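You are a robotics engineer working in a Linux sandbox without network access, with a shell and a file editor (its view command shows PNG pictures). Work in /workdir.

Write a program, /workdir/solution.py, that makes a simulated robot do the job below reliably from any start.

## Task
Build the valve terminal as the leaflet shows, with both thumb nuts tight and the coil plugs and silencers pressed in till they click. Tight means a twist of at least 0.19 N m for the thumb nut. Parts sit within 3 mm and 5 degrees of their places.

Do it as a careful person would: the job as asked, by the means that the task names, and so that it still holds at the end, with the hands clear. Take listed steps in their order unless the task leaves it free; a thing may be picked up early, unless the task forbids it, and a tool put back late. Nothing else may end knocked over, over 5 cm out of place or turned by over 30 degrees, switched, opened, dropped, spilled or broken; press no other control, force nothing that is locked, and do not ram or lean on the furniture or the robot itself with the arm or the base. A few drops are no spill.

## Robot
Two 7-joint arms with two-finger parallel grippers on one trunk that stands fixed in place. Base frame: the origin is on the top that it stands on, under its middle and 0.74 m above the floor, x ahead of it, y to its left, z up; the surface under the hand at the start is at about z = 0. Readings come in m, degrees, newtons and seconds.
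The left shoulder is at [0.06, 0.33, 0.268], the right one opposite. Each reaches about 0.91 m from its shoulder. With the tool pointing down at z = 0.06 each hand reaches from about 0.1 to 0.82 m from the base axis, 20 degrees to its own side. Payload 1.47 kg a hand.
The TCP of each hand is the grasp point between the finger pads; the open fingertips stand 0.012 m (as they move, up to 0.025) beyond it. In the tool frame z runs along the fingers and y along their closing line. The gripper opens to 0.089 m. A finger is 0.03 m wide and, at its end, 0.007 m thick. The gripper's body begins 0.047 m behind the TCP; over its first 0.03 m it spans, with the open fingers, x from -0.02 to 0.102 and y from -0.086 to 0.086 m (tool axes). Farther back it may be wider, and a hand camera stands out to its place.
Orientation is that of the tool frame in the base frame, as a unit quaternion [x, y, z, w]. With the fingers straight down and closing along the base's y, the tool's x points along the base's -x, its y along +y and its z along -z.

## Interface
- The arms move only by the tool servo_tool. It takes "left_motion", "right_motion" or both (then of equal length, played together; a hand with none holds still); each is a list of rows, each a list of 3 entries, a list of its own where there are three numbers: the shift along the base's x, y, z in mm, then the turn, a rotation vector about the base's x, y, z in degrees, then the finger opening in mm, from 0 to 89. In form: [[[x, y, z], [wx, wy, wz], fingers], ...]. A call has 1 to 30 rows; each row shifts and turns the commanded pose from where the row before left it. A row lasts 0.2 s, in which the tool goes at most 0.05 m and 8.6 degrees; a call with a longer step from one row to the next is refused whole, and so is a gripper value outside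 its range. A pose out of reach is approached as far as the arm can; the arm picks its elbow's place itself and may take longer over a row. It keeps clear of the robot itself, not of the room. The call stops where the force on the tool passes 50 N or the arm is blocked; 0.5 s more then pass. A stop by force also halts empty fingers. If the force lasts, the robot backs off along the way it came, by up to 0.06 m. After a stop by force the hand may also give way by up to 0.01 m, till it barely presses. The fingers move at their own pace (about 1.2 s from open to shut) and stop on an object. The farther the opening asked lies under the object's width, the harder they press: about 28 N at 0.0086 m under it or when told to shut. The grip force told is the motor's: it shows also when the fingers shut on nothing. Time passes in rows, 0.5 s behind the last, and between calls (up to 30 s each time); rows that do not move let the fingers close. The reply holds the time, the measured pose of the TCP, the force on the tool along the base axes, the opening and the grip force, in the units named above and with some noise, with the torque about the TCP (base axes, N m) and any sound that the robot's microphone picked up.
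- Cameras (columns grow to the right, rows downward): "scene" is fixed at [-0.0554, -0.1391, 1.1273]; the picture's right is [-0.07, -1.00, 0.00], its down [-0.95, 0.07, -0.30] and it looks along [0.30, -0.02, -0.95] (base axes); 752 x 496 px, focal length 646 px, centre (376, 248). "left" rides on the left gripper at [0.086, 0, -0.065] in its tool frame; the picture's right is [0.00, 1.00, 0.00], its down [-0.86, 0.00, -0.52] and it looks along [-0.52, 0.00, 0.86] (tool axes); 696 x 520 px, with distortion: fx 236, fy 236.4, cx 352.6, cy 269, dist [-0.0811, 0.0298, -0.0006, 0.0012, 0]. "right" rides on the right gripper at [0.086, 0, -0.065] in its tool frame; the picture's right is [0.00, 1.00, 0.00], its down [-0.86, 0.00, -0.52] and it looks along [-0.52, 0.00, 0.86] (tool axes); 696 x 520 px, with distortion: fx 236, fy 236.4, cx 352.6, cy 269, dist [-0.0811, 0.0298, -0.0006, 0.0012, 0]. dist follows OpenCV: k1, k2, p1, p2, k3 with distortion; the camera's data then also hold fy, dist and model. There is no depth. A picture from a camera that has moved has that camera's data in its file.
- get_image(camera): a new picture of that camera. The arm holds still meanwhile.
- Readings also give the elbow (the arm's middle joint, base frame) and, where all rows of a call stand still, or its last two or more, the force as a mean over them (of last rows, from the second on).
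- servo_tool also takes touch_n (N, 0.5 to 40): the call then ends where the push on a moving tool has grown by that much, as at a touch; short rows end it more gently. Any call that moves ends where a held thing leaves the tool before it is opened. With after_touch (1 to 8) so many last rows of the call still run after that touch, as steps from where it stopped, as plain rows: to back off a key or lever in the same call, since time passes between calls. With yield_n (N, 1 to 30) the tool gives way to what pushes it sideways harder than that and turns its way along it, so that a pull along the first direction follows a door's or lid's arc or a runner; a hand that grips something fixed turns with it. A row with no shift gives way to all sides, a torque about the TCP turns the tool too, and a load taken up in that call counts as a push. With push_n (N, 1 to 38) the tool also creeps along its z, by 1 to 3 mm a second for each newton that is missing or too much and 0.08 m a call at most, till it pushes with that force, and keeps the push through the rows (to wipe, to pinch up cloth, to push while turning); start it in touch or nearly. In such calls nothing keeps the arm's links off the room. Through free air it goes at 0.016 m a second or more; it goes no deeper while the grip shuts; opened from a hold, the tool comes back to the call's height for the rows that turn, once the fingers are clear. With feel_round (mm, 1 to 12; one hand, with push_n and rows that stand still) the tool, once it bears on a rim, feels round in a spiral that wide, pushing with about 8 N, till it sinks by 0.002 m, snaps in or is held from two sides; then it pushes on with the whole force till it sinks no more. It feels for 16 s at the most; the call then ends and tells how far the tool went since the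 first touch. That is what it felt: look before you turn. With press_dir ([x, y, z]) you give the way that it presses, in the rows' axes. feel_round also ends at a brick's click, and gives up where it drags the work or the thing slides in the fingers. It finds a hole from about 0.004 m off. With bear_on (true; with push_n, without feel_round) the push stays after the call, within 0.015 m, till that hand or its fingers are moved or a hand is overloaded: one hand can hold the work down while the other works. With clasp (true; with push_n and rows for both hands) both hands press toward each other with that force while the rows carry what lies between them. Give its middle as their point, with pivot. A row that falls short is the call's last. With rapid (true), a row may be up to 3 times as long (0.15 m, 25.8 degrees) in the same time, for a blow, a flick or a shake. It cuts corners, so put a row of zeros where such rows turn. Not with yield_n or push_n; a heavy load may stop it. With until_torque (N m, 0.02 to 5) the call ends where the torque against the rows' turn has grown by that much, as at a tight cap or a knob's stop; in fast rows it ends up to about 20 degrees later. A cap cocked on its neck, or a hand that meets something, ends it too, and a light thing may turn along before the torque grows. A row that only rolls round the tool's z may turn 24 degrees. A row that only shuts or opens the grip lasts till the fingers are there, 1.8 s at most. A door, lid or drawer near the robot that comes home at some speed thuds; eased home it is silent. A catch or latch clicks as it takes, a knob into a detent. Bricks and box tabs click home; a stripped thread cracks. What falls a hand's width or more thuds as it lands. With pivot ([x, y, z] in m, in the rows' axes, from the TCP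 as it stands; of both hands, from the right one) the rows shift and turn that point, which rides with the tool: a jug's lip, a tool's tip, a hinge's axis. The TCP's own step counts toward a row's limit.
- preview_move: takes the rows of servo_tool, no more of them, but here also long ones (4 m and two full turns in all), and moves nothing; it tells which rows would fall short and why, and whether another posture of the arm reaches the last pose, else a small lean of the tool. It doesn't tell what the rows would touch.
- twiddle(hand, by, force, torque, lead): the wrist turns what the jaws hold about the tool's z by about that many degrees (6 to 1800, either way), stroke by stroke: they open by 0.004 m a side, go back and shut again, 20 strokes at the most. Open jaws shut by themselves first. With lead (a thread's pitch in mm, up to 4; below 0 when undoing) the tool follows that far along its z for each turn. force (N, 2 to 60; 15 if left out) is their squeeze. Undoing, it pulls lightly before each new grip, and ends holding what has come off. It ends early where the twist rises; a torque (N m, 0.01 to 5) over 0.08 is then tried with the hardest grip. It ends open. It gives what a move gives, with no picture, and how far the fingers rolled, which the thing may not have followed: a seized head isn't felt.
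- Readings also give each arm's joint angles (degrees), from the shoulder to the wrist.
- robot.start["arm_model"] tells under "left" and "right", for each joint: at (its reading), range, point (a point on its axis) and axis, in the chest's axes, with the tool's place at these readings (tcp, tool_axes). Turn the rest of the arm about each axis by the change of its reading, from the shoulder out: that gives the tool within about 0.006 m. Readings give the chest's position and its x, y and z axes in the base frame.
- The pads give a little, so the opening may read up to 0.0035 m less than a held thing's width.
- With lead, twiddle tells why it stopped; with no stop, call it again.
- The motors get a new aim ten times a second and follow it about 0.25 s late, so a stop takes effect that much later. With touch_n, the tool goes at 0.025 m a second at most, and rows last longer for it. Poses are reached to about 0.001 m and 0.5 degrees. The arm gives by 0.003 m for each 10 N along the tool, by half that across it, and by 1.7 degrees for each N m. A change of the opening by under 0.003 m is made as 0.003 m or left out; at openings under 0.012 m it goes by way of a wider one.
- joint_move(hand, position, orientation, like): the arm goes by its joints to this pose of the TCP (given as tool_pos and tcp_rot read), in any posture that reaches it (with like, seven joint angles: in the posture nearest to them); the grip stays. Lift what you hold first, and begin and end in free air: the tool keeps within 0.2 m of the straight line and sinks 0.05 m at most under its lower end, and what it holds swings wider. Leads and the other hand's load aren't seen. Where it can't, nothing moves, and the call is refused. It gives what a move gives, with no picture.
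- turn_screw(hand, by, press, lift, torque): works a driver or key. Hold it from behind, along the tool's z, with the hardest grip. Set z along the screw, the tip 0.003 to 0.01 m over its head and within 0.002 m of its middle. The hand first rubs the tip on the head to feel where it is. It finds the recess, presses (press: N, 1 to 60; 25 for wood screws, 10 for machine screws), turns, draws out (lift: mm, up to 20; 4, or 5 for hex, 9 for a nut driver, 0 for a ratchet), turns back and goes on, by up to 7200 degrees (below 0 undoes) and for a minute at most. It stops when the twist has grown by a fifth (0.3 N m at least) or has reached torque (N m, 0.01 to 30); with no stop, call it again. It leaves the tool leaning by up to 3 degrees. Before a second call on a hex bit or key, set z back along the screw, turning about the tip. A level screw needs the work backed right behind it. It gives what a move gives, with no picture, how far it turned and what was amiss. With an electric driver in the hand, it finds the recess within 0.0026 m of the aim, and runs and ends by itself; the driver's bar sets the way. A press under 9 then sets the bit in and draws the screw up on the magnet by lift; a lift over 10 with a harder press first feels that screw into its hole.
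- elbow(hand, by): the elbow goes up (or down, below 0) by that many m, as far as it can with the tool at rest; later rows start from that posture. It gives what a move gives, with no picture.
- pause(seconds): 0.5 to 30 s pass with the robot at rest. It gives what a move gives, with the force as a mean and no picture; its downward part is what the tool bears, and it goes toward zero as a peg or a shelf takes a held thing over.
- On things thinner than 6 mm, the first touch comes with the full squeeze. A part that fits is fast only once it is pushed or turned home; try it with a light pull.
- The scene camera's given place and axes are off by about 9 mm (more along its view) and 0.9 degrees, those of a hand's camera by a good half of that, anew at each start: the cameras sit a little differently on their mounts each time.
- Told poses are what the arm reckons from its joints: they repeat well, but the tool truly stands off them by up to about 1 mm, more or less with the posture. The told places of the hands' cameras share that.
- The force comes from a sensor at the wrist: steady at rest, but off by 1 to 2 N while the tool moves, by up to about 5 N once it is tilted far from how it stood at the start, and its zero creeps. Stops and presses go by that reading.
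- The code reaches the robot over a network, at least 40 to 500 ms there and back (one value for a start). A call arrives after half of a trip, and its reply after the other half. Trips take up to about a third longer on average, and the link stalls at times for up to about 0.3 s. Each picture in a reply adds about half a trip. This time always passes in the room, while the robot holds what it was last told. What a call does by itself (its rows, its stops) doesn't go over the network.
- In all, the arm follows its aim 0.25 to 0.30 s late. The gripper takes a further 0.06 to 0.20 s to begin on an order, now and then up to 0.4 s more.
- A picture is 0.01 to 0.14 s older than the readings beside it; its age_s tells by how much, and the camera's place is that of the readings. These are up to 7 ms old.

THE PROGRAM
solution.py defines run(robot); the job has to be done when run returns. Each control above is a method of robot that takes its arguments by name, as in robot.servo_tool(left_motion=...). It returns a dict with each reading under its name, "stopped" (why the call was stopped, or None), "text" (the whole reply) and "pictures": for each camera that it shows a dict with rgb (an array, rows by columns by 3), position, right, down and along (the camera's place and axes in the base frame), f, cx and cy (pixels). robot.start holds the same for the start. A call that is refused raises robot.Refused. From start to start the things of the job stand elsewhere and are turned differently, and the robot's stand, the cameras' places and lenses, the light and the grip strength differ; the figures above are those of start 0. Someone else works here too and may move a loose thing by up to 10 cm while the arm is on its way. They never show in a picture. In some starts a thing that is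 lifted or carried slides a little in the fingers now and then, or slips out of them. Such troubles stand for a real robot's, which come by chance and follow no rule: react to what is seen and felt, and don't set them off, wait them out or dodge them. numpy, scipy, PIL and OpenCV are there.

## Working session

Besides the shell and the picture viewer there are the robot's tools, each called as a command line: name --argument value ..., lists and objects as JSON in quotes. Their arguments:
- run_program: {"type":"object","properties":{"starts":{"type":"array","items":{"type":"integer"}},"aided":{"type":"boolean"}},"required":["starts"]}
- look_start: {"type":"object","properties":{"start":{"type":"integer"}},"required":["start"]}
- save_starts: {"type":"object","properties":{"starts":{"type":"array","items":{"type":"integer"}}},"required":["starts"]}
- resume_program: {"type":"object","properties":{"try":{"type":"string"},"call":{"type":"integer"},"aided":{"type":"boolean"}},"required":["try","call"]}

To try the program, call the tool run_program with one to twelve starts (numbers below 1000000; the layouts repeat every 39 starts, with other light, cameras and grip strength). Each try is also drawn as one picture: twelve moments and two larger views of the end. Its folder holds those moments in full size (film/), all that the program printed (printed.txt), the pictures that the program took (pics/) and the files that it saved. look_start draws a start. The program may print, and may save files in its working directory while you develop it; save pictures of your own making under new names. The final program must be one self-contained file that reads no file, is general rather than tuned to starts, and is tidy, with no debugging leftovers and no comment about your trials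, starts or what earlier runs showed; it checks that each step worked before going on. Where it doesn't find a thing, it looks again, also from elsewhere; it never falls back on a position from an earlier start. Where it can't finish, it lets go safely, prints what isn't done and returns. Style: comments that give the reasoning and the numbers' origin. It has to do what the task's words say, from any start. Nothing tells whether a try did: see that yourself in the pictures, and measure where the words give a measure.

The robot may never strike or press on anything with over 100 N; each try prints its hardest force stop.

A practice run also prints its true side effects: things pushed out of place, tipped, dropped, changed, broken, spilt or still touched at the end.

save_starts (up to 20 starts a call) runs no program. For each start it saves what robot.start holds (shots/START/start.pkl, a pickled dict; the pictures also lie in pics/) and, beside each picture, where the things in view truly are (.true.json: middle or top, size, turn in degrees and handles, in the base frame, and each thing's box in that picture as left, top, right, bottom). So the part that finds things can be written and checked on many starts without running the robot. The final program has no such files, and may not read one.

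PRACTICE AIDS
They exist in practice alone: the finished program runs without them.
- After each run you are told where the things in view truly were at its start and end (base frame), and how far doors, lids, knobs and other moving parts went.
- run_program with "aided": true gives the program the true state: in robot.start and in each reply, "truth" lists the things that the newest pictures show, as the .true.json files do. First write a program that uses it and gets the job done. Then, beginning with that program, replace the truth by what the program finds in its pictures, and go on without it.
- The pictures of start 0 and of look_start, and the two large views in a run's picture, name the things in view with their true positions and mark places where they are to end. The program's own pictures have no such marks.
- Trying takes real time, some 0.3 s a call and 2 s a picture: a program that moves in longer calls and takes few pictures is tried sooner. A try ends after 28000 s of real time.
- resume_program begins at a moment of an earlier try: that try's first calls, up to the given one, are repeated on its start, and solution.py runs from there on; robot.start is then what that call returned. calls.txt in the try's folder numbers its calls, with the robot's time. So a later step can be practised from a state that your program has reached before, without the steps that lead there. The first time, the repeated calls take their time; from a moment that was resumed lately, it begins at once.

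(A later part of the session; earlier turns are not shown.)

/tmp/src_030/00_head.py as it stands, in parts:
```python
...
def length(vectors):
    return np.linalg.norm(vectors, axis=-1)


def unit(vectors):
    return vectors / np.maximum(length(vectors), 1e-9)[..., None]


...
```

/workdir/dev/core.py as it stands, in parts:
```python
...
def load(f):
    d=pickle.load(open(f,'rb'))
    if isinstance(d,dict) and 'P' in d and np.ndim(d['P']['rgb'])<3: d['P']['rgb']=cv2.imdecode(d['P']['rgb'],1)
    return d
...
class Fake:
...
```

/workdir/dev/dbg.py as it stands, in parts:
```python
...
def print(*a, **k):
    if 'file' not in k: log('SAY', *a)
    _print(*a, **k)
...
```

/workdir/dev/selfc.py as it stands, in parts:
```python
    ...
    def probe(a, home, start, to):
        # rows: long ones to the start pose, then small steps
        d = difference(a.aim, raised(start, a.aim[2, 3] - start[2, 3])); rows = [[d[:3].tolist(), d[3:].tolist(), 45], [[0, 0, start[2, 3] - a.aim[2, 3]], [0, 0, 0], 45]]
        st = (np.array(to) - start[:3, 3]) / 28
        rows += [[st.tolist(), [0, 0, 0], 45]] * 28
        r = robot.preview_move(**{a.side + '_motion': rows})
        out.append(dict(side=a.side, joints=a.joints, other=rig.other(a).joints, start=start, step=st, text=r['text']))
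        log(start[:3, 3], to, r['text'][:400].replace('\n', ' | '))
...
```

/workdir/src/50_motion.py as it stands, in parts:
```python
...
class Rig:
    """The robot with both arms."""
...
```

```bash
cd /workdir && cat src/90_job.py
```

```text
# ---------------------------------------------------------------- the job

# A step of the leaflet: its part's place on the manifold, and three heights over that: from which the part slides on to it,
# at which it comes to rest (a nut on the thread's start, a push fit on its catch), and under which it is safe to let go.
Step = namedtuple("Step", "name kind place depth rest safe")
BAR_FOOT, NUT_FOOT = DECK + 30, DECK + 40
# A valve that has swivelled by 4 degrees in the fingers stays 2 mm high till it is let go.
STEPS = [Step(f"{kind.name} in station {number}", kind, shift(STATIONS[number - 1], 0, DECK), 6, 0, 3.3)
         for number, kind in ((1, WHITE), (2, BLUE), (3, WHITE), (5, BLUE), (4, BLANK))]
STEPS += [Step("clamp bar", CLAMP, shift(0, STUDS[0][1], BAR_FOOT), STUD_TOP - BAR_FOOT + 1, 0, 3.5)]
STEPS += [Step(f"{side} thumb nut", THUMB, shift(x, y, NUT_FOOT), STUD_TOP - NUT_FOOT, 6, 8.8)
          for side, (x, y) in zip(("left", "right"), STUDS)]
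STEPS += [Step(f"coil plug in station {number}", COIL_PLUG, shift(STATIONS[number - 1], COIL_Y, DECK + COIL_TOP), 7.5, 4, 5.9)
          for number in (1, 2, 3, 5)]
STEPS += [Step(f"{side} silencer", MUFFLER, shift(x, y, PORT_TOP - STEM), STEM, 1.5, 8.5)
          for side, (x, y) in zip(("left", "right"), PORTS)]

PUSH_FITS = (COIL_PLUG, MUFFLER)
NUTS = [step for step in STEPS if step.kind is THUMB]
Task = namedtuple("Task", "name action step")

PITCH = 1.0  # of the M6 studs
TIGHT = 0.26  # N m: the 0.19 that the task asks for, and a third more for the wrist's reading


@functools.lru_cache(maxsize=2)
def terminal(names):
    """The manifold with the parts of these steps on it, as one shape."""
    parts = [solid._replace(centre=solid.centre + step.place[:3, 3]) for step in STEPS if step.name in names
             for solid in step.kind.shape.solids]
    return Shape("terminal", MANIFOLD.solids + parts, spacing=1.5)


class Job:
    """Goes through the leaflet's steps, and checks each."""

    def __init__(self, robot):
        self.rig = Rig(robot)
        self.bench = Bench(self.rig)
        self.lookout = Lookout(self.bench)
        self.hands = Hands(self.lookout)
        self.fitted = {}  # the things in place, by their steps' names
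        self.tasks = []
        for step in STEPS:
            self.tasks.append(Task(f"fitting the {step.name}", self.install, step))
            if step.kind in PUSH_FITS:
                self.tasks.append(Task(f"pressing in the {step.name}", self.press_home, step))
            if step.kind is THUMB:
                self.tasks.append(Task(f"running down the {step.name}", self.run_down, step))
            if step is NUTS[-1]:  # a nut tightened alone would lever the bar's other end up, so they take turns
                self.tasks += [Task(f"{verb} the {nut.name}", self.tighten, nut)
                               for verb, nut in zip(("tightening", "tightening", "retightening"), (step, *NUTS))]
        self.done = set()  # the tasks' names
        self.setbacks = Counter()

    def left(self):
        return [task for task in self.tasks if task.name not in self.done]

    def build(self):
        self.lookout.begin()
        self.lookout.survey()
        for _ in range(8):
            if self.attempt(Task("making room", self.make_room, None)):
                break
        tries = Counter()
        while self.left():
            task = self.left()[0]
            tries[task.name] += 1
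            if tries[task.name] > 30 or max(self.setbacks.values(), default=0) > 4:
                raise Setback(f"{task.name} does not succeed")
            if self.attempt(task):
                self.done.add(task.name)

    def attempt(self, task):
        """Has one go at a task, and clears up if that fails; tells whether the task is done."""
        try:
            return task.action(task.step)
        except Setback as setback:
            print(f"{task.name}: {setback}")
            self.setbacks[task.name, str(setback)] += 1
            self.hands.recover()
            return False

    def finish(self):
        """Lets go and takes both hands well away."""
        if self.bench.manifold is not None:
            self.hands.recover()
            for arm in self.rig.arms:
                with contextlib.suppress(Setback):  # an arm that finds no way stays where it is, in free air
                    arm.travel(arm.parking, self.bench.space(arm))

    # ------------------------------------------------ getting a part to its place

    def make_room(self, _):
        """Moves one part that the growing terminal would hem in into the open; tells whether there was none."""
        bench, last = self.bench, {step.kind: index for index, step in enumerate(STEPS)}
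        for thing in [thing for thing in bench.things if thing.kind in last]:
            later = [(bench.manifold @ step.place, solid) for step in STEPS[:last[thing.kind]] for solid in step.kind.shape.solids]
            near = Obstacles([(bench.manifold, SKYLINE)]).clearance(carry(thing.pose, thing.kind.spheres), 100) < 100
            if near and later and bench.hemmed_in(thing, later):
                if self.lookout.inspect(thing):
                    return False
                if self.shift(thing, bench.plan(thing, bench.manifold @ STEPS[last[thing.kind]].place, put_downs=(1,))):
                    return False
        return True

    def shift(self, thing, move):
        """Puts a part down elsewhere by a move, or drags it if there is none; tells whether there was a way."""
        if move:
            self.hands.pick(thing, move)
            self.hands.set_down(move.place)
        elif move := self.bench.plan_drag(thing):
            self.hands.drag(thing, move)
        return bool(move)

    def install(self, step):
        """Makes one move towards a step; tells whether its part is in place now."""
        goal = self.bench.manifold @ step.place
        things = sorted(self.lookout.find(step.kind), key=lambda thing: length(thing.middle - goal[:3, 3]))
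        for thing in things:
            if thing.unsure:
                self.lookout.inspect(thing)
                return False
            step_off = difference(goal, step.kind.twin_near(thing.pose, goal))
            # A part that was lost from sight may stand on its place after all; till it is made fast, it may lean there.
            if length(step_off[:2]) < 2.5 and -2.5 < step_off[2] < step.safe and length(step_off[3:5]) < (12 if step.rest else 3):
                return self.adopt(step, thing, step_off[2])
        # One that has fallen may lie in the others' way, and so goes first.
        fallen = [thing for thing in things if thing.studied]
        for thing, move in itertools.chain(self.choices(fallen, goal), self.choices(things, goal)):
            if self.lookout.inspect(thing):
                return False
            if move and move.fits:
                self.hands.pick(thing, move)
                return self.insert(step)
            if self.shift(thing, move):
                return False
        self.bench.barred.clear()
        for thing in things:  # it may lie otherwise than it seemed
            thing.unsure = True
        raise Setback(f"there is no way to get hold of the {step.kind.name}")

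    def choices(self, things, goal):
        """Parts with their first moves towards a goal: easy ones, then ones by way of the table, then with no move at all."""
        easy = [(thing, move) for thing in things if (move := self.bench.plan(thing, goal, (0,))) and move_cost(move) < AWKWARD]
        yield from sorted(easy, key=lambda choice: move_cost(choice[1]))
        yield from ((thing, move) for thing in things if (move := self.bench.plan(thing, goal)))
        yield from ((thing, None) for thing in things)

    def adopt(self, step, thing, height):
        """Books a part as standing on its place, this high over its seat."""
        thing.pose, thing.fitted, thing.height = self.bench.manifold @ step.place, True, max(height, 0)
        self.fitted[step.name] = thing
        return True

    def manifold_in(self, view, step, extra=()):
        """The manifold's pose as this picture shows it round a step's place, which cancels the errors of arm and camera."""
        shape = terminal(frozenset(self.fitted) - {step.name}).around(step.place[:3, 3], 100 + step.kind.shape.bounds.half[0])
        loose = [solid for thing in self.bench.things if not thing.fitted for solid in thing.solids]
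        cover = Obstacles(view.hand(1.5) + loose + list(extra))
        prior = stiffness((0.8, 0.8, 0.5, 0.15, 0.15, 0.15))
        return fit_pose(shape, self.bench.manifold, [(view, cover)], prior, (5, 4, 3, 2, 1.5, 1.5))

    def aim(self, step):
        """The tool's pose that puts the held part in its place, from one picture that shows both."""
        hold, arm = self.hands.hold, self.hands.hold.arm
        view = arm.look()
        if hold.lost or hold.measure(view) < 0.3:
            raise Setback(f"the {step.kind.name} does not sit well in the fingers")
        manifold = self.manifold_in(view, step, [(view.tool @ hold.pose, solid) for solid in hold.shape.solids])
        tool = manifold @ inverse(self.bench.manifold) @ hold.move.place.pose @ inverse(hold.pose)
        # The planned pose has room; one that makes up for a slide may not.
        way = np.array([raised(tool, height) for height in (0, 8, 16, 30)])
        if (self.bench.space(arm).for_hand(way, hand_spheres(hold.move.grasp.width)).min() < -1
                or length(difference(tool, hold.move.place.pose @ hold.move.grasp.tool)[3:]) > 20):
            raise Setback(f"the {step.kind.name} has slid too far in the fingers")
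        return tool

    def insert(self, step):
        """Takes the held part to its place and makes it fast there."""
        hands, hold, arm = self.hands, self.hands.hold, self.hands.hold.arm
        self.rig.heard = ""
        hands.carry_to(hold.move.place)
        tool = self.aim(step)
        arm.go(raised(tool, max(LIFT, step.depth + 12)), touch_n=8)
        for _ in range(3):
            arm.go(raised(tool, step.depth + 8), touch_n=8, rest=1)
            tool = self.aim(step)
            arm.go(raised(tool, step.depth + 3), touch_n=8, rest=1)
            if self.seat(step, arm, tool):
                break
            if hold.lost:
                raise Setback(f"the {step.kind.name} slipped")
            arm.servo(raised(arm.aim, step.depth + 8 + tool[2, 3] - arm.aim[2, 3]), pace=8)
        else:
            raise Setback(f"the {step.kind.name} does not go in")
        thing = hands.let_go(hold.move.place.opening)
        self.adopt(step, thing, arm.tool[2, 3] - tool[2, 3])
        if step.kind is THUMB:  # at once, since it only balances on the stud's tip
            self.spin(step, arm, tool)
        hands.withdraw(arm)
        if step.kind not in PUSH_FITS and abs(self.locate(step, arm)) > step.safe:  # a push fit is checked as it is pressed
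            self.lose(step)
        return True

    def seat(self, step, arm, tool):
        """Lowers the part by touch and feels for its way in if it stands on a rim; tells whether it came to rest."""
        unloaded = arm.force
        arm.servo(raised(arm.aim, -step.depth - 8), pace=2, touch_n=5)
        if arm.tool[2, 3] - tool[2, 3] > step.rest + 1.5 and not self.hands.hold.lost:
            arm.servo(rest=3, push_n=8, feel_round=3, press_dir=[0, 0, -1])
            arm.relax(unloaded)
        off = (arm.tool - tool)[:3, 3]
        return "snap" in self.rig.heard or (not self.hands.hold.lost and length(off[:2]) < 7 and -3 < off[2] < step.safe)

    def locate(self, step, arm):
        """Looks for a part that was let go on its place; gives how high it stands above its seat."""
        view, thing = arm.look(), self.fitted[step.name]
        place = self.manifold_in(view, step) @ step.place
        guesses = [raised(place, height) for height in np.arange(0, step.depth + 2, 3)]
        for prior in stiffness((0.3, 0.3, 3, 0.5, 0.5, 0.5)), ON_PLACE:  # the less play it is given sideways, the truer its height
            pose, backing = best_fit(view, step.kind.shape, guesses, self.lookout.cover(view, thing, 1), prior)
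            if backing > 0.45:
                thing.height = pose[2, 3] - place[2, 3]
                return thing.height
        self.lose(step)

    def lose(self, step):
        """Takes back a step whose part is not where it should be, so that the place is studied."""
        thing = self.fitted.pop(step.name)
        self.done -= {task.name for task in self.tasks if task.step is step}
        thing.pose, thing.fitted, thing.sharpness, thing.unsure = raised(thing.pose, thing.height), False, np.inf, True
        self.lookout.miss(step.kind, thing.middle)
        raise Setback(f"the {step.kind.name} is not seen on its place")

    # ------------------------------------------------ the nuts

    def twiddle(self, arm, degrees, **options):
        reply = self.rig.call("twiddle", hand=arm.side, by=degrees, force=15, lead=PITCH * np.sign(degrees), **options)
        arm.aim, arm.asked = arm.tool, arm.opening
        return reply

    def grip_nut(self, arm, tool, height):
        """Brings the open fingers round a nut, however the wrist is rolled."""
        arm.go(shift(*(tool[:3, 3] + height * Z - arm.aim[:3, 3])) @ arm.aim, pace=5, touch_n=8, rest=1)

    def spin(self, step, arm, tool):
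        """Turns a nut down its stud till it is just clear of the bar."""
        for _ in range(6):
            height = self.locate(step, arm)
            if height < 0.9:
                return
            self.grip_nut(arm, tool, height)
            if self.twiddle(arm, max(90, 360 * min(height - 0.3, 4) / PITCH))["stopped"] and height < 5:
                return

    def come_over(self, step, grasps, gap):
        """Brings a hand plumb over a part on its place; gives the arm and the tool's pose for one of these grasps."""
        bench, thing = self.bench, self.fitted[step.name]
        spaces = {arm: bench.space(arm, thing, parked=True) for arm in self.rig.arms}
        options = [(access.cost + grasp.cost + 20 * arm.parked, arm, grasp, access) for arm in spaces for grasp in grasps
                   if (access := bench.access(arm, spaces[arm], step.kind, grasp, thing.pose[None], (gap,)))]
        if not options:
            bench.barred.clear()
            raise Setback("neither hand gets at it")
        _, arm, grasp, access = min(options, key=lambda option: option[0])
        self.hands.approach(arm, access, access.pose @ grasp.tool)
        tool = self.manifold_in(arm.look(), step, thing.solids) @ step.place @ grasp.tool
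        with self.bench.barring(arm, tool):
            arm.go(raised(tool, LIFT), touch_n=8)
        return arm, tool

    def come_to_nut(self, step):
        return self.come_over(step, [THUMB.fitting[0]._replace(tool=twin @ THUMB.fitting[0].tool) for twin in THUMB.twins[::3]], 6)

    def run_down(self, step):
        """Spins a nut down that was found again half way."""
        if self.fitted[step.name].height > 1.5:
            arm, tool = self.come_to_nut(step)
            self.grip_nut(arm, tool, self.fitted[step.name].height)
            self.spin(step, arm, tool)
            self.hands.withdraw(arm)
            if self.locate(step, arm) > 2.5:
                raise Setback("it does not go down its stud")
        return True

    def tighten(self, step):
        arm, tool = self.come_to_nut(step)
        stalls = 0
        for _ in range(5):
            self.grip_nut(arm, tool, 1)
            reply = self.twiddle(arm, 720, torque=TIGHT)
            # It is tight once a fresh grip meets the whole torque at once, or a second grip meets it too.
            if "rose to the torque" in (reply["stopped"] or ""):
                stalls += 1 + (reply["fingers rolled"] < 45)
            if stalls > 1:
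                self.hands.withdraw(arm)
                return True
        raise Setback("it does not get tight")

    # ------------------------------------------------ the push fits

    def press_home(self, step):
        """Presses a plug or silencer in with the shut fingertips, which unlike a grip leave it free to line itself up."""
        top = 2 * step.kind.shape.middle
        arm, tool = self.come_over(step, pinch(top, -Z, X, 0) + pinch(top, -Z, Y, 0), 0)
        for force in (22, 26, 31, 36):  # push fits take up to 30 N
            # The fingertips have to meet its top between these heights.
            if arm.servo(raised(tool, step.safe + 3), pace=3, touch_n=6) or not arm.servo(raised(tool, -7), pace=2, touch_n=3):
                self.lose(step)
            arm.servo(rest=8, push_n=force, press_dir=[0, 0, -1], yield_n=2)
            home = "snap" in self.rig.heard  # a click as the push eases off is worth one more push
            arm.servo(rest=8, push_n=2, press_dir=[0, 0, -1])
            if home:
                break
        height = arm.tool[2, 3] - tool[2, 3]
        self.hands.withdraw(arm)
        if height < (2.5 if "snap" in self.rig.heard else 1.5):
            return True
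        # It has jammed askew; a squeeze from either side sets it upright.
        for closing in X, Y:
            arm, tool = self.come_over(step, pinch(top - 14 * Z, -Z, closing, step.kind.fitting[0].width), 3)
            arm.go(raised(tool, height), pace=5, touch_n=8, rest=1)
            opening = arm.asked
            arm.grip(0)
            arm.grip(opening)
            self.hands.withdraw(arm)
        raise Setback(f"it stays {height:.1f} mm high")


def run(robot):
    job = Job(robot)
    try:
        job.build()
    except Setback as setback:
        print(f"Stopped: {setback}. Not done: {', '.join(task.name for task in job.left())}.")
    job.finish()
```

```bash
cd /workdir && export OMP_NUM_THREADS=1 && cat > dev/t69.py <<'EOF'
from core import *
from scipy.optimize import least_squares
D=pickle.load(open('/tmp/probe.pkl','rb'))
print(Counter(x['why'] for x in D))
G=[x for x in D if 'T' in x and 'body' in x['why'] and x['opening']==30]
print(len(G))
rig=Rig(Fake(load(sorted(glob.glob('runs/031_*'))[0]+'/start.pkl'))); a=rig.arms[1]; S=a.chain.shoulder; print(S)
T=np.array([x['T'] for x in G]); Q=np.array([x['q'] for x in G])
rel=T[:,:3,3]-S*(1,1,0)
rho=length(rel[:,:2]); u=rel*(1,1,0)/rho[:,None]
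# plumb ones
for x,r,t,uu,q in sorted(zip(G,rho,T,u,Q),key=lambda v:(v[0]['z'],round(v[2][2,2],1),v[3]@v[2][:3,2]))[::3]:
    print(x['z'],'rho %.0f'%r,'bear %.0f'%np.degrees(np.arctan2(uu[1],uu[0])),'zdown %.2f zout %.2f xout %.2f yout %.2f'%(t[2,2],uu@t[:3,2],uu@t[:3,0],abs(uu@t[:3,1])),q.round().astype(int),'short %.0f deg %.1f'%(x['short'],x['deg']))
EOF
cd dev && cd .. && python dev/t69.py | head -130
```

```text
Counter({"the arm would meet the robot's body": 713, 'joint 2, 4 at its end (1 is at the shoulder)': 93, 'joint 4 at its end (1 is at the shoulder)': 6, 'joint 4, 7 at its end (1 is at the shoulder)': 3, "row1 the arm would meet the robot's body": 1})
489
[  60.13 -329.98  267.9 ]
25 rho 181 bear -16 zdown -1.00 zout -0.00 xout 0.66 yout 0.75 [-22 -35  16 187  19  29 -59] short 6 deg 0.0
25 rho 180 bear -32 zdown -1.00 zout -0.00 xout 0.33 yout 0.94 [-16 -36 -35 185 -40  32  92] short 5 deg 0.0
25 rho 181 bear 13 zdown -1.00 zout -0.00 xout -0.20 yout 0.98 [  -8  -38   44  184   48   35 -128] short 4 deg 0.0
25 rho 180 bear 42 zdown -1.00 zout -0.00 xout -0.57 yout 0.82 [  43  -35   -1  187   -1   28 -124] short 6 deg 0.0
25 rho 181 bear -32 zdown -1.00 zout -0.00 xout -0.14 yout 0.99 [-31 -35  -1 187  -1  28 -98] short 6 deg 0.0
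25 rho 179 bear 27 zdown -1.00 zout -0.00 xout -0.20 yout 0.98 [ 14 -36  32 186  36  32  82] short 5 deg 0.0
25 rho 179 bear -38 zdown -1.00 zout 0.00 xout 0.87 yout 0.50 [ -2 -52 -68 182 -69  51   9] short 6 deg 0.0
25 rho 181 bear -41 zdown -1.00 zout 0.00 xout -0.99 yout 0.11 [ -20  -38  -43  184  -48   35 -160] short 8 deg 0.0
25 rho 121 bear 37 zdown -0.87 zout -0.50 xout -0.86 yout 0.07 [  96  -37  -76  170  -39   63 -148] short 6 deg 0.0
25 rho 98 bear 3 zdown -0.87 zout -0.49 xout 0.85 yout 0.18 [  8 -20   0 177  -3  53  -3] short 4 deg 0.0
25 rho 113 bear 27 zdown -0.87 zout -0.45 xout -0.42 yout 0.78 [ 38 -17   1 175  -8  52 -97] short 4 deg 0.0
25 rho 111 bear -35 zdown -0.87 zout -0.44 xout 0.46 yout 0.77 [-21 -18  -1 175 -10  52  83] short 4 deg 0.0
25 rho 98 bear 72 zdown -0.87 zout -0.43 xout 0.51 yout 0.75 [ 57 -22   0 178  10  53 -82] short 5 deg 0.0
25 rho 107 bear -31 zdown -0.87 zout -0.40 xout 0.59 yout 0.70 [-17 -20   3 177 -11  52  79] short 9 deg 0.0
25 rho 110 bear -35 zdown -0.87 zout -0.36 xout -0.63 yout 0.69 [-37 -23  29 178   0  51 158] short 8 deg 0.0
25 rho 101 bear 52 zdown -0.87 zout -0.33 xout 0.75 yout 0.58 [ 29 -24  -1 180  15  53 -77] short 9 deg 0.0
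25 rho 112 bear -48 zdown -0.87 zout -0.30 xout -0.51 yout 0.81 [-37 -23  17 179 -10  50 160] short 4 deg 0.0
25 rho 117 bear 22 zdown -0.87 zout -0.21 xout 0.37 yout 0.91 [ 49 -24   2 180 -22  51 -19] short 7 deg 0.0
25 rho 110 bear 67 zdown -0.87 zout -0.20 xout 0.34 yout 0.92 [ 95 -27   4 182 -20  51 -20] short 6 deg 0.0
25 rho 98 bear 57 zdown -0.87 zout -0.17 xout 0.94 yout 0.30 [ 87 -31   7 185 -17  53  68] short 4 deg 0.0
25 rho 120 bear 105 zdown -0.87 zout -0.14 xout -0.24 yout 0.96 [  76  -26   -2  182   24   50 -158] short 6 deg 0.0
25 rho 160 bear 2 zdown -0.87 zout -0.11 xout -0.98 yout 0.18 [  29  -18   -2  176  -34   46 -113] short 8 deg 0.0
25 rho 160 bear 81 zdown -0.87 zout -0.07 xout -0.99 yout 0.11 [ 54 -19   0 177  35  46 116] short 7 deg 0.0
25 rho 146 bear -7 zdown -0.87 zout -0.02 xout 0.04 yout 1.00 [-35 -25  -2 181  34  46  28] short 8 deg 0.0
25 rho 145 bear 61 zdown -0.87 zout 0.03 xout 0.05 yout 1.00 [ 90 -28   4 184 -35  46 149] short 4 deg 0.0
25 rho 190 bear 101 zdown -0.87 zout 0.15 xout 0.27 yout 0.95 [  33  -31   52  178   73   58 -155] short 3 deg 0.0
25 rho 92 bear 56 zdown -0.71 zout -0.70 xout -0.70 yout 0.09 [ 135  -37  -96  163  -36   72 -147] short 4 deg 0.0
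25 rho 89 bear 87 zdown -0.71 zout -0.66 xout -0.66 yout 0.35 [ -26   31   87  166  -28   66 -149] short 8 deg 0.0
25 rho 105 bear -35 zdown -0.71 zout -0.60 xout 0.60 yout 0.53 [  1  -1 -18 165 -11  60  -4] short 5 deg 0.0
25 rho 104 bear -32 zdown -0.71 zout -0.56 xout -0.56 yout 0.60 [-92 -23  92 166  15  60 152] short 5 deg 0.0
25 rho 97 bear 72 zdown -0.71 zout -0.48 xout -0.48 yout 0.74 [ 150   13 -101  168   29   64 -186] short 5 deg 0.0
25 rho 104 bear 48 zdown -0.71 zout -0.40 xout -0.40 yout 0.82 [ 119   18  -97  167   36   67 -188] short 8 deg 0.0
25 rho 97 bear 66 zdown -0.71 zout -0.39 xout -0.39 yout 0.83 [  -3   71   84  163  -63  107 -144] short 5 deg 0.0
25 rho 114 bear -17 zdown -0.71 zout -0.30 xout 0.30 yout 0.91 [ 17  -4   3 170 -23  58  -8] short 8 deg 0.0
25 rho 124 bear -51 zdown -0.71 zout -0.22 xout -0.22 yout 0.95 [-38  -5  27 170 -25  57 168] short 5 deg 0.0
25 rho 130 bear -47 zdown -0.71 zout -0.17 xout 0.17 yout 0.97 [-10  -5   3 170 -30  57 -10] short 8 deg 0.0
25 rho 136 bear -2 zdown -0.71 zout -0.10 xout 0.10 yout 0.99 [ 34  -5   6 171 -33  56 -12] short 5 deg 0.0
25 rho 146 bear -26 zdown -0.71 zout 0.00 xout 0.00 yout 1.00 [ 11  -7   7 173 -38  55 167] short 3 deg 0.0
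25 rho 145 bear -60 zdown -0.71 zout 0.06 xout -0.06 yout 1.00 [-16  -8   2 174 -41  55 -13] short 7 deg 0.0
25 rho 134 bear 106 zdown -0.71 zout 0.09 xout -0.09 yout 0.99 [ 57 -10  -1 176  40  55  13] short 8 deg 0.0
25 rho 150 bear -63 zdown -0.71 zout 0.19 xout -0.19 yout 0.96 [-17 -12   4 178 -47  53 -15] short 8 deg 0.0
25 rho 116 bear 22 zdown -0.57 zout -0.19 xout -0.13 yout 0.97 [ -2  18  66 163 -41  72 188] short 6 deg 0.0
25 rho 143 bear -109 zdown -0.57 zout 0.06 xout 0.04 yout 1.00 [-154    4   -7  168   39   62 -174] short 5 deg 0.0
60 rho 200 bear -12 zdown -1.00 zout -0.00 xout -0.95 yout 0.31 [-13 -41   2 182   2  39 160] short 6 deg 0.0
60 rho 181 bear -41 zdown -1.00 zout 0.00 xout -0.99 yout 0.11 [ -20  -54  -38  183  -40   52 -163] short 8 deg 0.0
60 rho 120 bear 37 zdown -0.87 zout -0.50 xout -0.86 yout 0.07 [  89  -47  -66  169  -37   75 -146] short 5 deg 0.0
60 rho 111 bear 3 zdown -0.87 zout -0.49 xout 0.85 yout 0.18 [  8 -27   0 173  -3  64  -3] short 5 deg 0.0
60 rho 116 bear 27 zdown -0.87 zout -0.45 xout -0.42 yout 0.78 [ 38 -27   1 173  -7  63 -99] short 7 deg 0.0
60 rho 116 bear -35 zdown -0.87 zout -0.44 xout 0.46 yout 0.77 [-21 -28  -1 174  -8  63  81] short 3 deg 0.0
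60 rho 106 bear 72 zdown -0.87 zout -0.43 xout 0.51 yout 0.75 [ 57 -31   0 176   8  65 -80] short 7 deg 0.0
60 rho 114 bear -31 zdown -0.87 zout -0.40 xout 0.59 yout 0.70 [-16 -30   3 175  -9  63  77] short 4 deg 0.0
60 rho 113 bear -35 zdown -0.87 zout -0.36 xout -0.63 yout 0.69 [-35 -34  26 176   3  63 154] short 5 deg 0.0
60 rho 106 bear 52 zdown -0.87 zout -0.33 xout 0.75 yout 0.58 [ 29 -35  -1 178  12  65 -74] short 8 deg 0.0
60 rho 110 bear -48 zdown -0.87 zout -0.30 xout -0.51 yout 0.81 [-34 -36  16 179  -5  63 155] short 8 deg 0.0
60 rho 117 bear 22 zdown -0.87 zout -0.21 xout 0.37 yout 0.91 [ 51 -37   2 180 -17  64 -23] short 7 deg 0.0
60 rho 107 bear 67 zdown -0.87 zout -0.20 xout 0.34 yout 0.92 [ 98 -41   4 181 -15  66 -24] short 3 deg 0.0
60 rho 101 bear 57 zdown -0.87 zout -0.17 xout 0.94 yout 0.30 [ 89 -45   7 183 -13  67  63] short 7 deg 0.0
60 rho 117 bear 105 zdown -0.87 zout -0.14 xout -0.24 yout 0.96 [  73  -41   -3  182   18   64 -152] short 3 deg 0.0
60 rho 143 bear 2 zdown -0.87 zout -0.11 xout -0.98 yout 0.18 [  34  -35   -1  179  -25   60 -119] short 3 deg 0.0
60 rho 153 bear 81 zdown -0.87 zout -0.07 xout -0.99 yout 0.11 [ 50 -34   0 179  27  58 122] short 6 deg 0.0
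60 rho 136 bear -7 zdown -0.87 zout -0.02 xout 0.04 yout 1.00 [-41 -42  -3 183  24  61  36] short 4 deg 0.0
60 rho 128 bear 61 zdown -0.87 zout 0.03 xout 0.05 yout 1.00 [100 -50   4 186 -23  65 141] short 5 deg 0.0
60 rho 171 bear 101 zdown -0.87 zout 0.15 xout 0.27 yout 0.95 [  38  -52   40  182   62   74 -147] short 8 deg 0.0
60 rho 108 bear 56 zdown -0.71 zout -0.70 xout -0.70 yout 0.09 [ 129  -41  -85  161  -31   80 -146] short 8 deg 0.0
60 rho 102 bear 87 zdown -0.71 zout -0.66 xout -0.66 yout 0.35 [ -35   36   99  163  -25   76 -146] short 3 deg 0.0
60 rho 118 bear -35 zdown -0.71 zout -0.60 xout 0.60 yout 0.53 [  0  -8 -18 163 -12  70  -4] short 6 deg 0.0
60 rho 115 bear -32 zdown -0.71 zout -0.56 xout -0.56 yout 0.60 [-80 -31  78 164  16  70 147] short 4 deg 0.0
60 rho 105 bear 72 zdown -0.71 zout -0.48 xout -0.48 yout 0.74 [ 101  -26  -67  168   -9   68 -151] short 7 deg 0.0
60 rho 111 bear 48 zdown -0.71 zout -0.40 xout -0.40 yout 0.82 [  71  -26  -64  169   -5   66 -150] short 9 deg 0.0
60 rho 108 bear 66 zdown -0.71 zout -0.39 xout -0.39 yout 0.83 [  -6   70   94  162  -56  110 -146] short 4 deg 0.0
60 rho 116 bear -17 zdown -0.71 zout -0.30 xout 0.30 yout 0.91 [ 18 -15   3 170 -20  68 -13] short 4 deg 0.0
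60 rho 121 bear -51 zdown -0.71 zout -0.22 xout -0.22 yout 0.95 [-34 -17  26 171 -16  65 160] short 8 deg 0.0
60 rho 111 bear 102 zdown -0.71 zout -0.19 xout -0.19 yout 0.96 [  98  -25  -47  173    5   64 -152] short 8 deg 0.0
60 rho 118 bear 96 zdown -0.71 zout -0.14 xout -0.14 yout 0.98 [  55  -18   -5  173   23   67 -164] short 7 deg 0.0
60 rho 138 bear -60 zdown -0.71 zout -0.01 xout -0.01 yout 1.00 [-20 -20   8 174 -29  64 159] short 4 deg 0.0
60 rho 144 bear 42 zdown -0.71 zout 0.02 xout 0.02 yout 1.00 [   0  -20   -6  174   31   64 -159] short 5 deg 0.0
60 rho 136 bear 96 zdown -0.71 zout 0.09 xout -0.09 yout 0.99 [ 47 -24  -4 177  32  65  21] short 6 deg 0.0
60 rho 142 bear 42 zdown -0.71 zout 0.13 xout 0.13 yout 0.98 [ 88 -24   6 178 -33  64 157] short 6 deg 0.0
60 rho 148 bear -67 zdown -0.71 zout 0.23 xout 0.23 yout 0.95 [-19 -29   7 181 -36  63 153] short 6 deg 0.0
60 rho 142 bear -27 zdown -0.57 zout -0.01 xout -0.01 yout 1.00 [  0  -6  25 167 -30  68 167] short 5 deg 0.0
60 rho 152 bear 3 zdown -0.57 zout 0.15 xout 0.11 yout 0.98 [ -68   -9   16  171   41   69 -168] short 4 deg 0.0
100 rho 162 bear 62 zdown -1.00 zout 0.00 xout -0.91 yout 0.43 [  62  -70   -1  184   -1   66 -154] short 6 deg 0.0
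100 rho 179 bear 102 zdown -1.00 zout 0.00 xout -1.00 yout 0.00 [ 86 -64  24 181  24  63 163] short 6 deg 0.0
100 rho 116 bear 62 zdown -0.87 zout -0.50 xout -0.86 yout 0.07 [ 120  -62  -62  166  -38   93 -142] short 6 deg 0.0
100 rho 117 bear 71 zdown -0.87 zout -0.46 xout -0.80 yout 0.39 [ 104  -50  -50  169  -23   80 -142] short 6 deg 0.0
100 rho 114 bear -17 zdown -0.87 zout -0.45 xout 0.43 yout 0.78 [-26 -37  -4 171   4  75 -78] short 6 deg 0.0
100 rho 117 bear -21 zdown -0.87 zout -0.44 xout -0.76 yout 0.47 [   2  -46  -42  170  -17   77 -146] short 5 deg 0.0
100 rho 114 bear 8 zdown -0.87 zout -0.43 xout 0.51 yout 0.74 [ -7 -38  -1 172   8  76 -78] short 6 deg 0.0
100 rho 113 bear 47 zdown -0.87 zout -0.37 xout -0.67 yout 0.65 [  67  -41    1  173  -10   76 -106] short 4 deg 0.0
100 rho 105 bear 67 zdown -0.87 zout -0.36 xout 0.69 yout 0.63 [ 83 -44   8 175  -6  77  70] short 6 deg 0.0
100 rho 106 bear -49 zdown -0.87 zout -0.31 xout -0.54 yout 0.78 [-29 -46   8 176  -7  77 157] short 6 deg 0.0
100 rho 115 bear -2 zdown -0.87 zout -0.26 xout -0.45 yout 0.86 [ -29  -45   -3  176   13   76 -155] short 6 deg 0.0
100 rho 99 bear -42 zdown -0.87 zout -0.21 xout 0.91 yout 0.36 [-10 -53   6 179 -11  80  62] short 6 deg 0.0
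100 rho 98 bear -39 zdown -0.87 zout -0.20 xout 0.92 yout 0.34 [ -7 -54   6 179 -11  81  62] short 4 deg 0.0
100 rho 101 bear -26 zdown -0.87 zout -0.16 xout 0.95 yout 0.28 [ 11 -55   3 180 -14  81  62] short 4 deg 0.0
100 rho 145 bear -60 zdown -0.87 zout -0.12 xout -0.97 yout 0.22 [ -29  -43    2  175  -20   72 -123] short 5 deg 0.0
100 rho 130 bear -43 zdown -0.87 zout -0.09 xout 0.16 yout 0.98 [ -9 -50   3 178 -19  75 -35] short 6 deg 0.0
100 rho 130 bear 38 zdown -0.87 zout -0.06 xout -0.10 yout 0.99 [   3  -53   -4  180   18   75 -142] short 6 deg 0.0
100 rho 169 bear -21 zdown -0.87 zout 0.00 xout -1.00 yout 0.00 [  11  -44    0  176  -27   67 -133] short 5 deg 0.0
100 rho 128 bear 77 zdown -0.87 zout 0.05 xout 0.08 yout 1.00 [  37  -63   -7  184   18   79 -134] short 6 deg 0.0
100 rho 102 bear 52 zdown -0.71 zout -0.71 xout 0.71 yout 0.07 [ 52 -18   2 162  -1  80  -1] short 4 deg 0.0
100 rho 109 bear -21 zdown -0.71 zout -0.67 xout 0.67 yout 0.32 [ 28 -34 -64 161 -16  83  29] short 6 deg 0.0
100 rho 111 bear 22 zdown -0.71 zout -0.61 xout 0.61 yout 0.50 [ 38 -18   2 162  -8  80  -8] short 6 deg 0.0
100 rho 99 bear 86 zdown -0.71 zout -0.57 xout 0.57 yout 0.60 [ 61 -21   1 165  10  80   8] short 6 deg 0.0
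100 rho 108 bear -41 zdown -0.71 zout -0.49 xout 0.49 yout 0.73 [-12 -21  -1 165 -13  80 -10] short 6 deg 0.0
100 rho 113 bear 37 zdown -0.71 zout -0.46 xout 0.46 yout 0.76 [ 63 -21   5 165 -13  79 -13] short 6 deg 0.0
100 rho 110 bear -49 zdown -0.71 zout -0.39 xout -0.39 yout 0.83 [-67 -39  59 167  10  78 140] short 5 deg 0.0
100 rho 111 bear -35 zdown -0.71 zout -0.30 xout 0.30 yout 0.91 [  3 -26   2 169 -17  79 -16] short 6 deg 0.0
100 rho 110 bear -45 zdown -0.71 zout -0.24 xout 0.24 yout 0.94 [ -6 -28   5 171 -18  79 -18] short 3 deg 0.0
100 rho 113 bear -54 zdown -0.71 zout -0.21 xout 0.21 yout 0.96 [-14 -28   4 171 -19  79 -19] short 6 deg 0.0
100 rho 108 bear 96 zdown -0.71 zout -0.14 xout 0.14 yout 0.98 [ 52 -31  -5 173  19  79  20] short 6 deg 0.0
100 rho 131 bear -7 zdown -0.71 zout -0.04 xout 0.04 yout 1.00 [-61 -31   5 173  28  79  20] short 4 deg 0.0
100 rho 135 bear -33 zdown -0.71 zout 0.01 xout 0.01 yout 1.00 [ 12 -33   7 174 -25  76 153] short 4 deg 0.0
100 rho 129 bear 110 zdown -0.71 zout 0.08 xout -0.08 yout 0.99 [ 59 -37  -6 177  25  78  28] short 5 deg 0.0
100 rho 139 bear -55 zdown -0.71 zout 0.12 xout 0.12 yout 0.98 [ -4 -38   6 177 -28  76 150] short 6 deg 0.0
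100 rho 144 bear -59 zdown -0.71 zout 0.19 xout -0.19 yout 0.96 [ -4 -41   3 179 -31  77 -32] short 3 deg 0.0
100 rho 121 bear -49 zdown -0.57 zout -0.12 xout -0.09 yout 0.99 [-51 -29  61 168  -5  75 146] short 6 deg 0.0
100 rho 137 bear -61 zdown -0.57 zout 0.09 xout 0.07 yout 0.99 [ -9 -21   8 171 -29  78 160] short 4 deg 0.0
160 rho 115 bear -16 zdown -1.00 zout -0.00 xout 0.66 yout 0.75 [-25 -95   7 179   7  96 -58] short 6 deg 0.0
160 rho 130 bear -32 zdown -1.00 zout -0.00 xout 0.33 yout 0.94 [-13 -90 -17 177 -17  92  89] short 3 deg 0.0
160 rho 133 bear 13 zdown -1.00 zout -0.00 xout -0.20 yout 0.98 [ -11  -90   21  177   21   93 -124] short 4 deg 0.0
160 rho 116 bear 76 zdown -1.00 zout -0.00 xout 0.72 yout 0.70 [ 75 -93   1 179   1  94  44] short 4 deg 0.0
160 rho 126 bear 93 zdown -1.00 zout -0.00 xout -0.79 yout 0.61 [  93  -89   -1  178   -1   91 -142] short 5 deg 0.0
160 rho 158 bear 32 zdown -1.00 zout -0.00 xout -0.93 yout 0.37 [ 32 -75   0 176   0  79 158] short 4 deg 0.0
160 rho 150 bear 62 zdown -1.00 zout 0.00 xout -0.91 yout 0.43 [  62  -78   -1  176   -1   82 -154] short 6 deg 0.0
160 rho 147 bear -40 zdown -1.00 zout 0.00 xout -0.87 yout 0.50 [ -21  -82  -18  176  -18   86 -132] short 6 deg 0.0
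160 rho 135 bear -57 zdown -1.00 zout 0.00 xout 0.89 yout 0.45 [-19 -95 -30 175 -30  99   9] short 6 deg 0.0Exception ignored on flushing sys.stdout:
BrokenPipeError: [Errno 32] Broken pipe
```

```bash
cd /workdir && export OMP_NUM_THREADS=1 && cat > dev/t69.py <<'EOF'
from core import *
from scipy.optimize import least_squares
D=pickle.load(open('/tmp/probe.pkl','rb'))
G=[x for x in D if 'T' in x and 'body' in x['why'] and x['opening']==30]
rig=Rig(Fake(load(sorted(glob.glob('runs/031_*'))[0]+'/start.pkl'))); a=rig.arms[1]; S=a.chain.shoulder
print(a.chain.low,a.chain.high)
T=np.array([x['T'] for x in G]); Q=np.array([x['q'] for x in G])
def dist(P,top=268):
    d=P-S*(1,1,0); dz=np.maximum(0,d[...,2]-top)
    return np.sqrt(d[...,0]**2+d[...,1]**2+dz**2)
def model(p,T):
    sp=p.reshape(-1,3)
    P=T[:,None,:3,3]+sp[None,:,0,None]*T[:,None,:3,0]+sp[None,:,1,None]*T[:,None,:3,2]
    return dist(P)-sp[:,2]
rng=np.random.default_rng(0)
for lim in (176,180):
  keep=Q[:,3]<lim
  for n in (2,3,4):
    best=None
    for t in range(30):
        p0=np.column_stack([rng.uniform(-20,90,n)*(rng.random(n)<.5),rng.uniform(-200,20,n),rng.uniform(90,130,n)]).ravel()
        r=least_squares(lambda p:model(p,T[keep]).min(1),p0,loss='soft_l1',f_scale=3)
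        if best is None or r.cost<best.cost: best=r
    m=model(best.x,T[keep]); e=m.min(1)
    print(lim,keep.sum(),n,best.x.reshape(-1,3).round().tolist(),np.bincount(m.argmin(1)),np.percentile(e,[0,5,25,50,75,95,100]).round(1))
EOF
python dev/t69.py
```

```text
[-175. -116. -175.   -3. -175.  -95. -175.] [175. 118. 175. 181. 175. 178. 175.]
176 307 2 [[55.0, -270.0, 209.0], [1.0, -50.0, 133.0]] [ 37 270] [-30.7 -13.3  -5.2   0.1   4.3  12.3  61.5]
176 307 3 [[-1.0, -33.0, 124.0], [97.0, -81.0, 78.0], [3.0, -71.0, 138.0]] [162  30 115] [-28.2 -11.9  -4.8  -0.    4.7  13.1  63.8]
176 307 4 [[-1.0, -50.0, 133.0], [42.0, -292.0, 227.0], [96.0, -72.0, 74.0], [-0.0, -75.0, 91.0]] [259  26  22] [-31.7 -12.3  -5.    0.2   3.9  12.5  62.8]
180 414 2 [[100.0, -80.0, 78.0], [1.0, -53.0, 133.0]] [ 48 366] [-30.3 -13.   -5.2   0.2   4.9  13.6  62.6]
180 414 3 [[98.0, -79.0, 77.0], [8.0, -290.0, 224.0], [0.0, -49.0, 131.0]] [ 37  39 338] [-29.8 -13.6  -5.1   0.1   4.1  13.7  63. ]
180 414 4 [[96.0, -84.0, 79.0], [136.0, 32.0, 14.0], [8.0, -292.0, 225.0], [0.0, -50.0, 132.0]] [ 28  11  35 340] [-30.  -13.5  -4.8   0.1   4.   13.8  63.1]
```

```bash
cd /workdir && export OMP_NUM_THREADS=1 && cat > dev/t70.py <<'EOF'
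from core import *
from scipy.optimize import least_squares
D=pickle.load(open('/tmp/probe.pkl','rb'))
G=[x for x in D if 'T' in x and 'body' in x['why'] and x['opening']==30 and x['q'][3]<179]
rig=Rig(Fake(load(sorted(glob.glob('runs/031_*'))[0]+'/start.pkl'))); a=rig.arms[1]; S=a.chain.shoulder
T=np.array([x['T'] for x in G]); Q=np.array([x['q'] for x in G])
def model(p,T,nh):
    sp=p[:3*nh].reshape(-1,3); bd=p[3*nh:].reshape(-1,3)
    P=T[:,None,:3,3]+sp[None,:,0,None]*T[:,None,:3,0]+sp[None,:,1,None]*T[:,None,:3,2]
    C=np.column_stack([S[0]+bd[:,0],np.full(len(bd),S[1]),bd[:,1]])
    return length(P[:,:,None]-C)-sp[:,2,None]-(bd[:,2]-bd[0,2]+70)
rng=np.random.default_rng(0)
for nh,nb in ((2,2),(2,3),(3,3),(3,4)):
    best=None
    for t in range(25):
        p0=np.r_[np.column_stack([[0,90,0][:nh],[-50,-80,-120][:nh]+rng.normal(0,20,nh),[62,10,55][:nh]+rng.normal(0,5,nh)]).ravel(),np.column_stack([rng.normal(0,8,nb),np.sort(rng.uniform(20,280,nb)),rng.normal(70,3,nb)]).ravel()]
        r=least_squares(lambda p:model(p,T,nh).min((1,2)),p0,loss='soft_l1',f_scale=2,max_nfev=100)
        if best is None or r.cost<best.cost: best=r
    m=model(best.x,T,nh); e=m.min((1,2)); b=best.x.reshape(-1,3).copy(); b[nh:,2]+=70-b[nh,2]
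    print(nh,nb,b.round().tolist(),np.bincount(m.reshape(len(m),-1).argmin(1)),np.percentile(e,[0,5,25,50,75,95,100]).round(1))
for k in np.argsort(-np.abs(e))[:14]: 
    x=G[k]; t=T[k]; rel=(t[:3,3]-S)*(1,1,0); uu=unit(rel)
    print('%.0f'%e[k],x['z'],'rho %.0f'%length(rel),'bear %.0f'%np.degrees(np.arctan2(uu[1],uu[0])),'zdown %.2f zout %.2f xout %.2f yout %.2f'%(t[2,2],uu@t[:3,2],uu@t[:3,0],abs(uu@t[:3,1])),Q[k].round().astype(int),x['deg'],x['short'])
EOF
time python dev/t70.py
```

```text
2 2 [[1.0, -60.0, 66.0], [81.0, -100.0, 36.0], [9.0, 103.0, 70.0], [1.0, 203.0, 66.0]] [223 124  17  27] [-26.7 -11.1  -4.8   0.2   3.5  11.1  66.8]
2 3 [[2.0, -12.0, 40.0], [10.0, -96.0, 76.0], [-17.0, 93.0, 70.0], [16.0, 86.0, 68.0], [5.0, 192.0, 68.0]] [  3 113  54   6  95 120] [-20.1  -9.9  -3.2   0.2   3.1  10.9  69. ]
3 3 [[1.0, -14.0, 40.0], [82.0, -89.0, 28.0], [2.0, -85.0, 71.0], [14.0, 88.0, 70.0], [4.0, 189.0, 68.0], [3.0, 294.0, 67.0]] [105  41   0  16  23  16  92  76  22] [-20.7  -8.3  -2.6   0.1   2.5   6.3  70.1]
3 4 [[1.0, -13.0, 44.0], [79.0, -84.0, 31.0], [3.0, -91.0, 77.0], [28.0, -39.0, 70.0], [-16.0, 87.0, 69.0], [16.0, 89.0, 64.0], [5.0, 191.0, 64.0]] [ 7 13 93 52  0  0 18 27  0  5 77 99] [-20.   -7.9  -2.6  -0.    2.3   6.3  69.6]
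70 160 rho 173 bear 66 zdown -0.71 zout -0.39 xout -0.39 yout 0.83 [  -6   67  111  148  -43  122 -155] 0.0 3.0
38 25 rho 190 bear 101 zdown -0.87 zout 0.15 xout 0.27 yout 0.95 [  33  -31   52  178   73   58 -155] 0.0 3.0
36 100 rho 143 bear 66 zdown -0.71 zout -0.39 xout -0.39 yout 0.83 [  -6   69  101  156  -50  116 -151] 0.0 3.0
25 160 rho 128 bear 62 zdown -0.87 zout -0.50 xout -0.86 yout 0.07 [ 123  -65  -53  159  -29  102 -140] 0.0 6.0
22 160 rho 127 bear 37 zdown -0.87 zout -0.50 xout -0.86 yout 0.07 [  88  -60  -49  160  -24   97 -142] 0.0 6.0
22 160 rho 127 bear 17 zdown -0.87 zout -0.50 xout -0.86 yout 0.08 [  69  -60  -50  160  -25   97 -141] 0.0 6.0
-20 160 rho 91 bear -26 zdown -0.87 zout -0.16 xout 0.95 yout 0.28 [ 11 -65   6 173 -11  97  58] 0.0 6.0
19 160 rho 178 bear 102 zdown -1.00 zout 0.00 xout -1.00 yout 0.00 [ 83 -69  19 173  19  76 163] 0.0 5.0
17 160 rho 179 bear -41 zdown -1.00 zout 0.00 xout -0.99 yout 0.11 [ -14  -72  -26  172  -25   79 -163] 0.0 6.0
-16 160 rho 92 bear -39 zdown -0.87 zout -0.20 xout 0.92 yout 0.34 [ -8 -63   8 172  -9  96  58] 0.0 4.0
-15 160 rho 97 bear -51 zdown -0.87 zout -0.20 xout -0.91 yout 0.35 [ -19  -61    6  172  -11   95 -121] 0.0 6.0
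-15 160 rho 91 bear 57 zdown -0.87 zout -0.17 xout 0.94 yout 0.30 [ 88 -65  10 173  -8  96  55] 0.0 3.0
14 160 rho 117 bear 71 zdown -0.87 zout -0.46 xout -0.80 yout 0.39 [ 105  -58  -43  163  -17   94 -139] 0.0 6.0
-14 160 rho 93 bear -42 zdown -0.87 zout -0.21 xout 0.91 yout 0.36 [-11 -62   8 172  -9  95  58] 0.0 6.0
real	0m30.448s
user	0m30.075s
sys	0m0.277s
```

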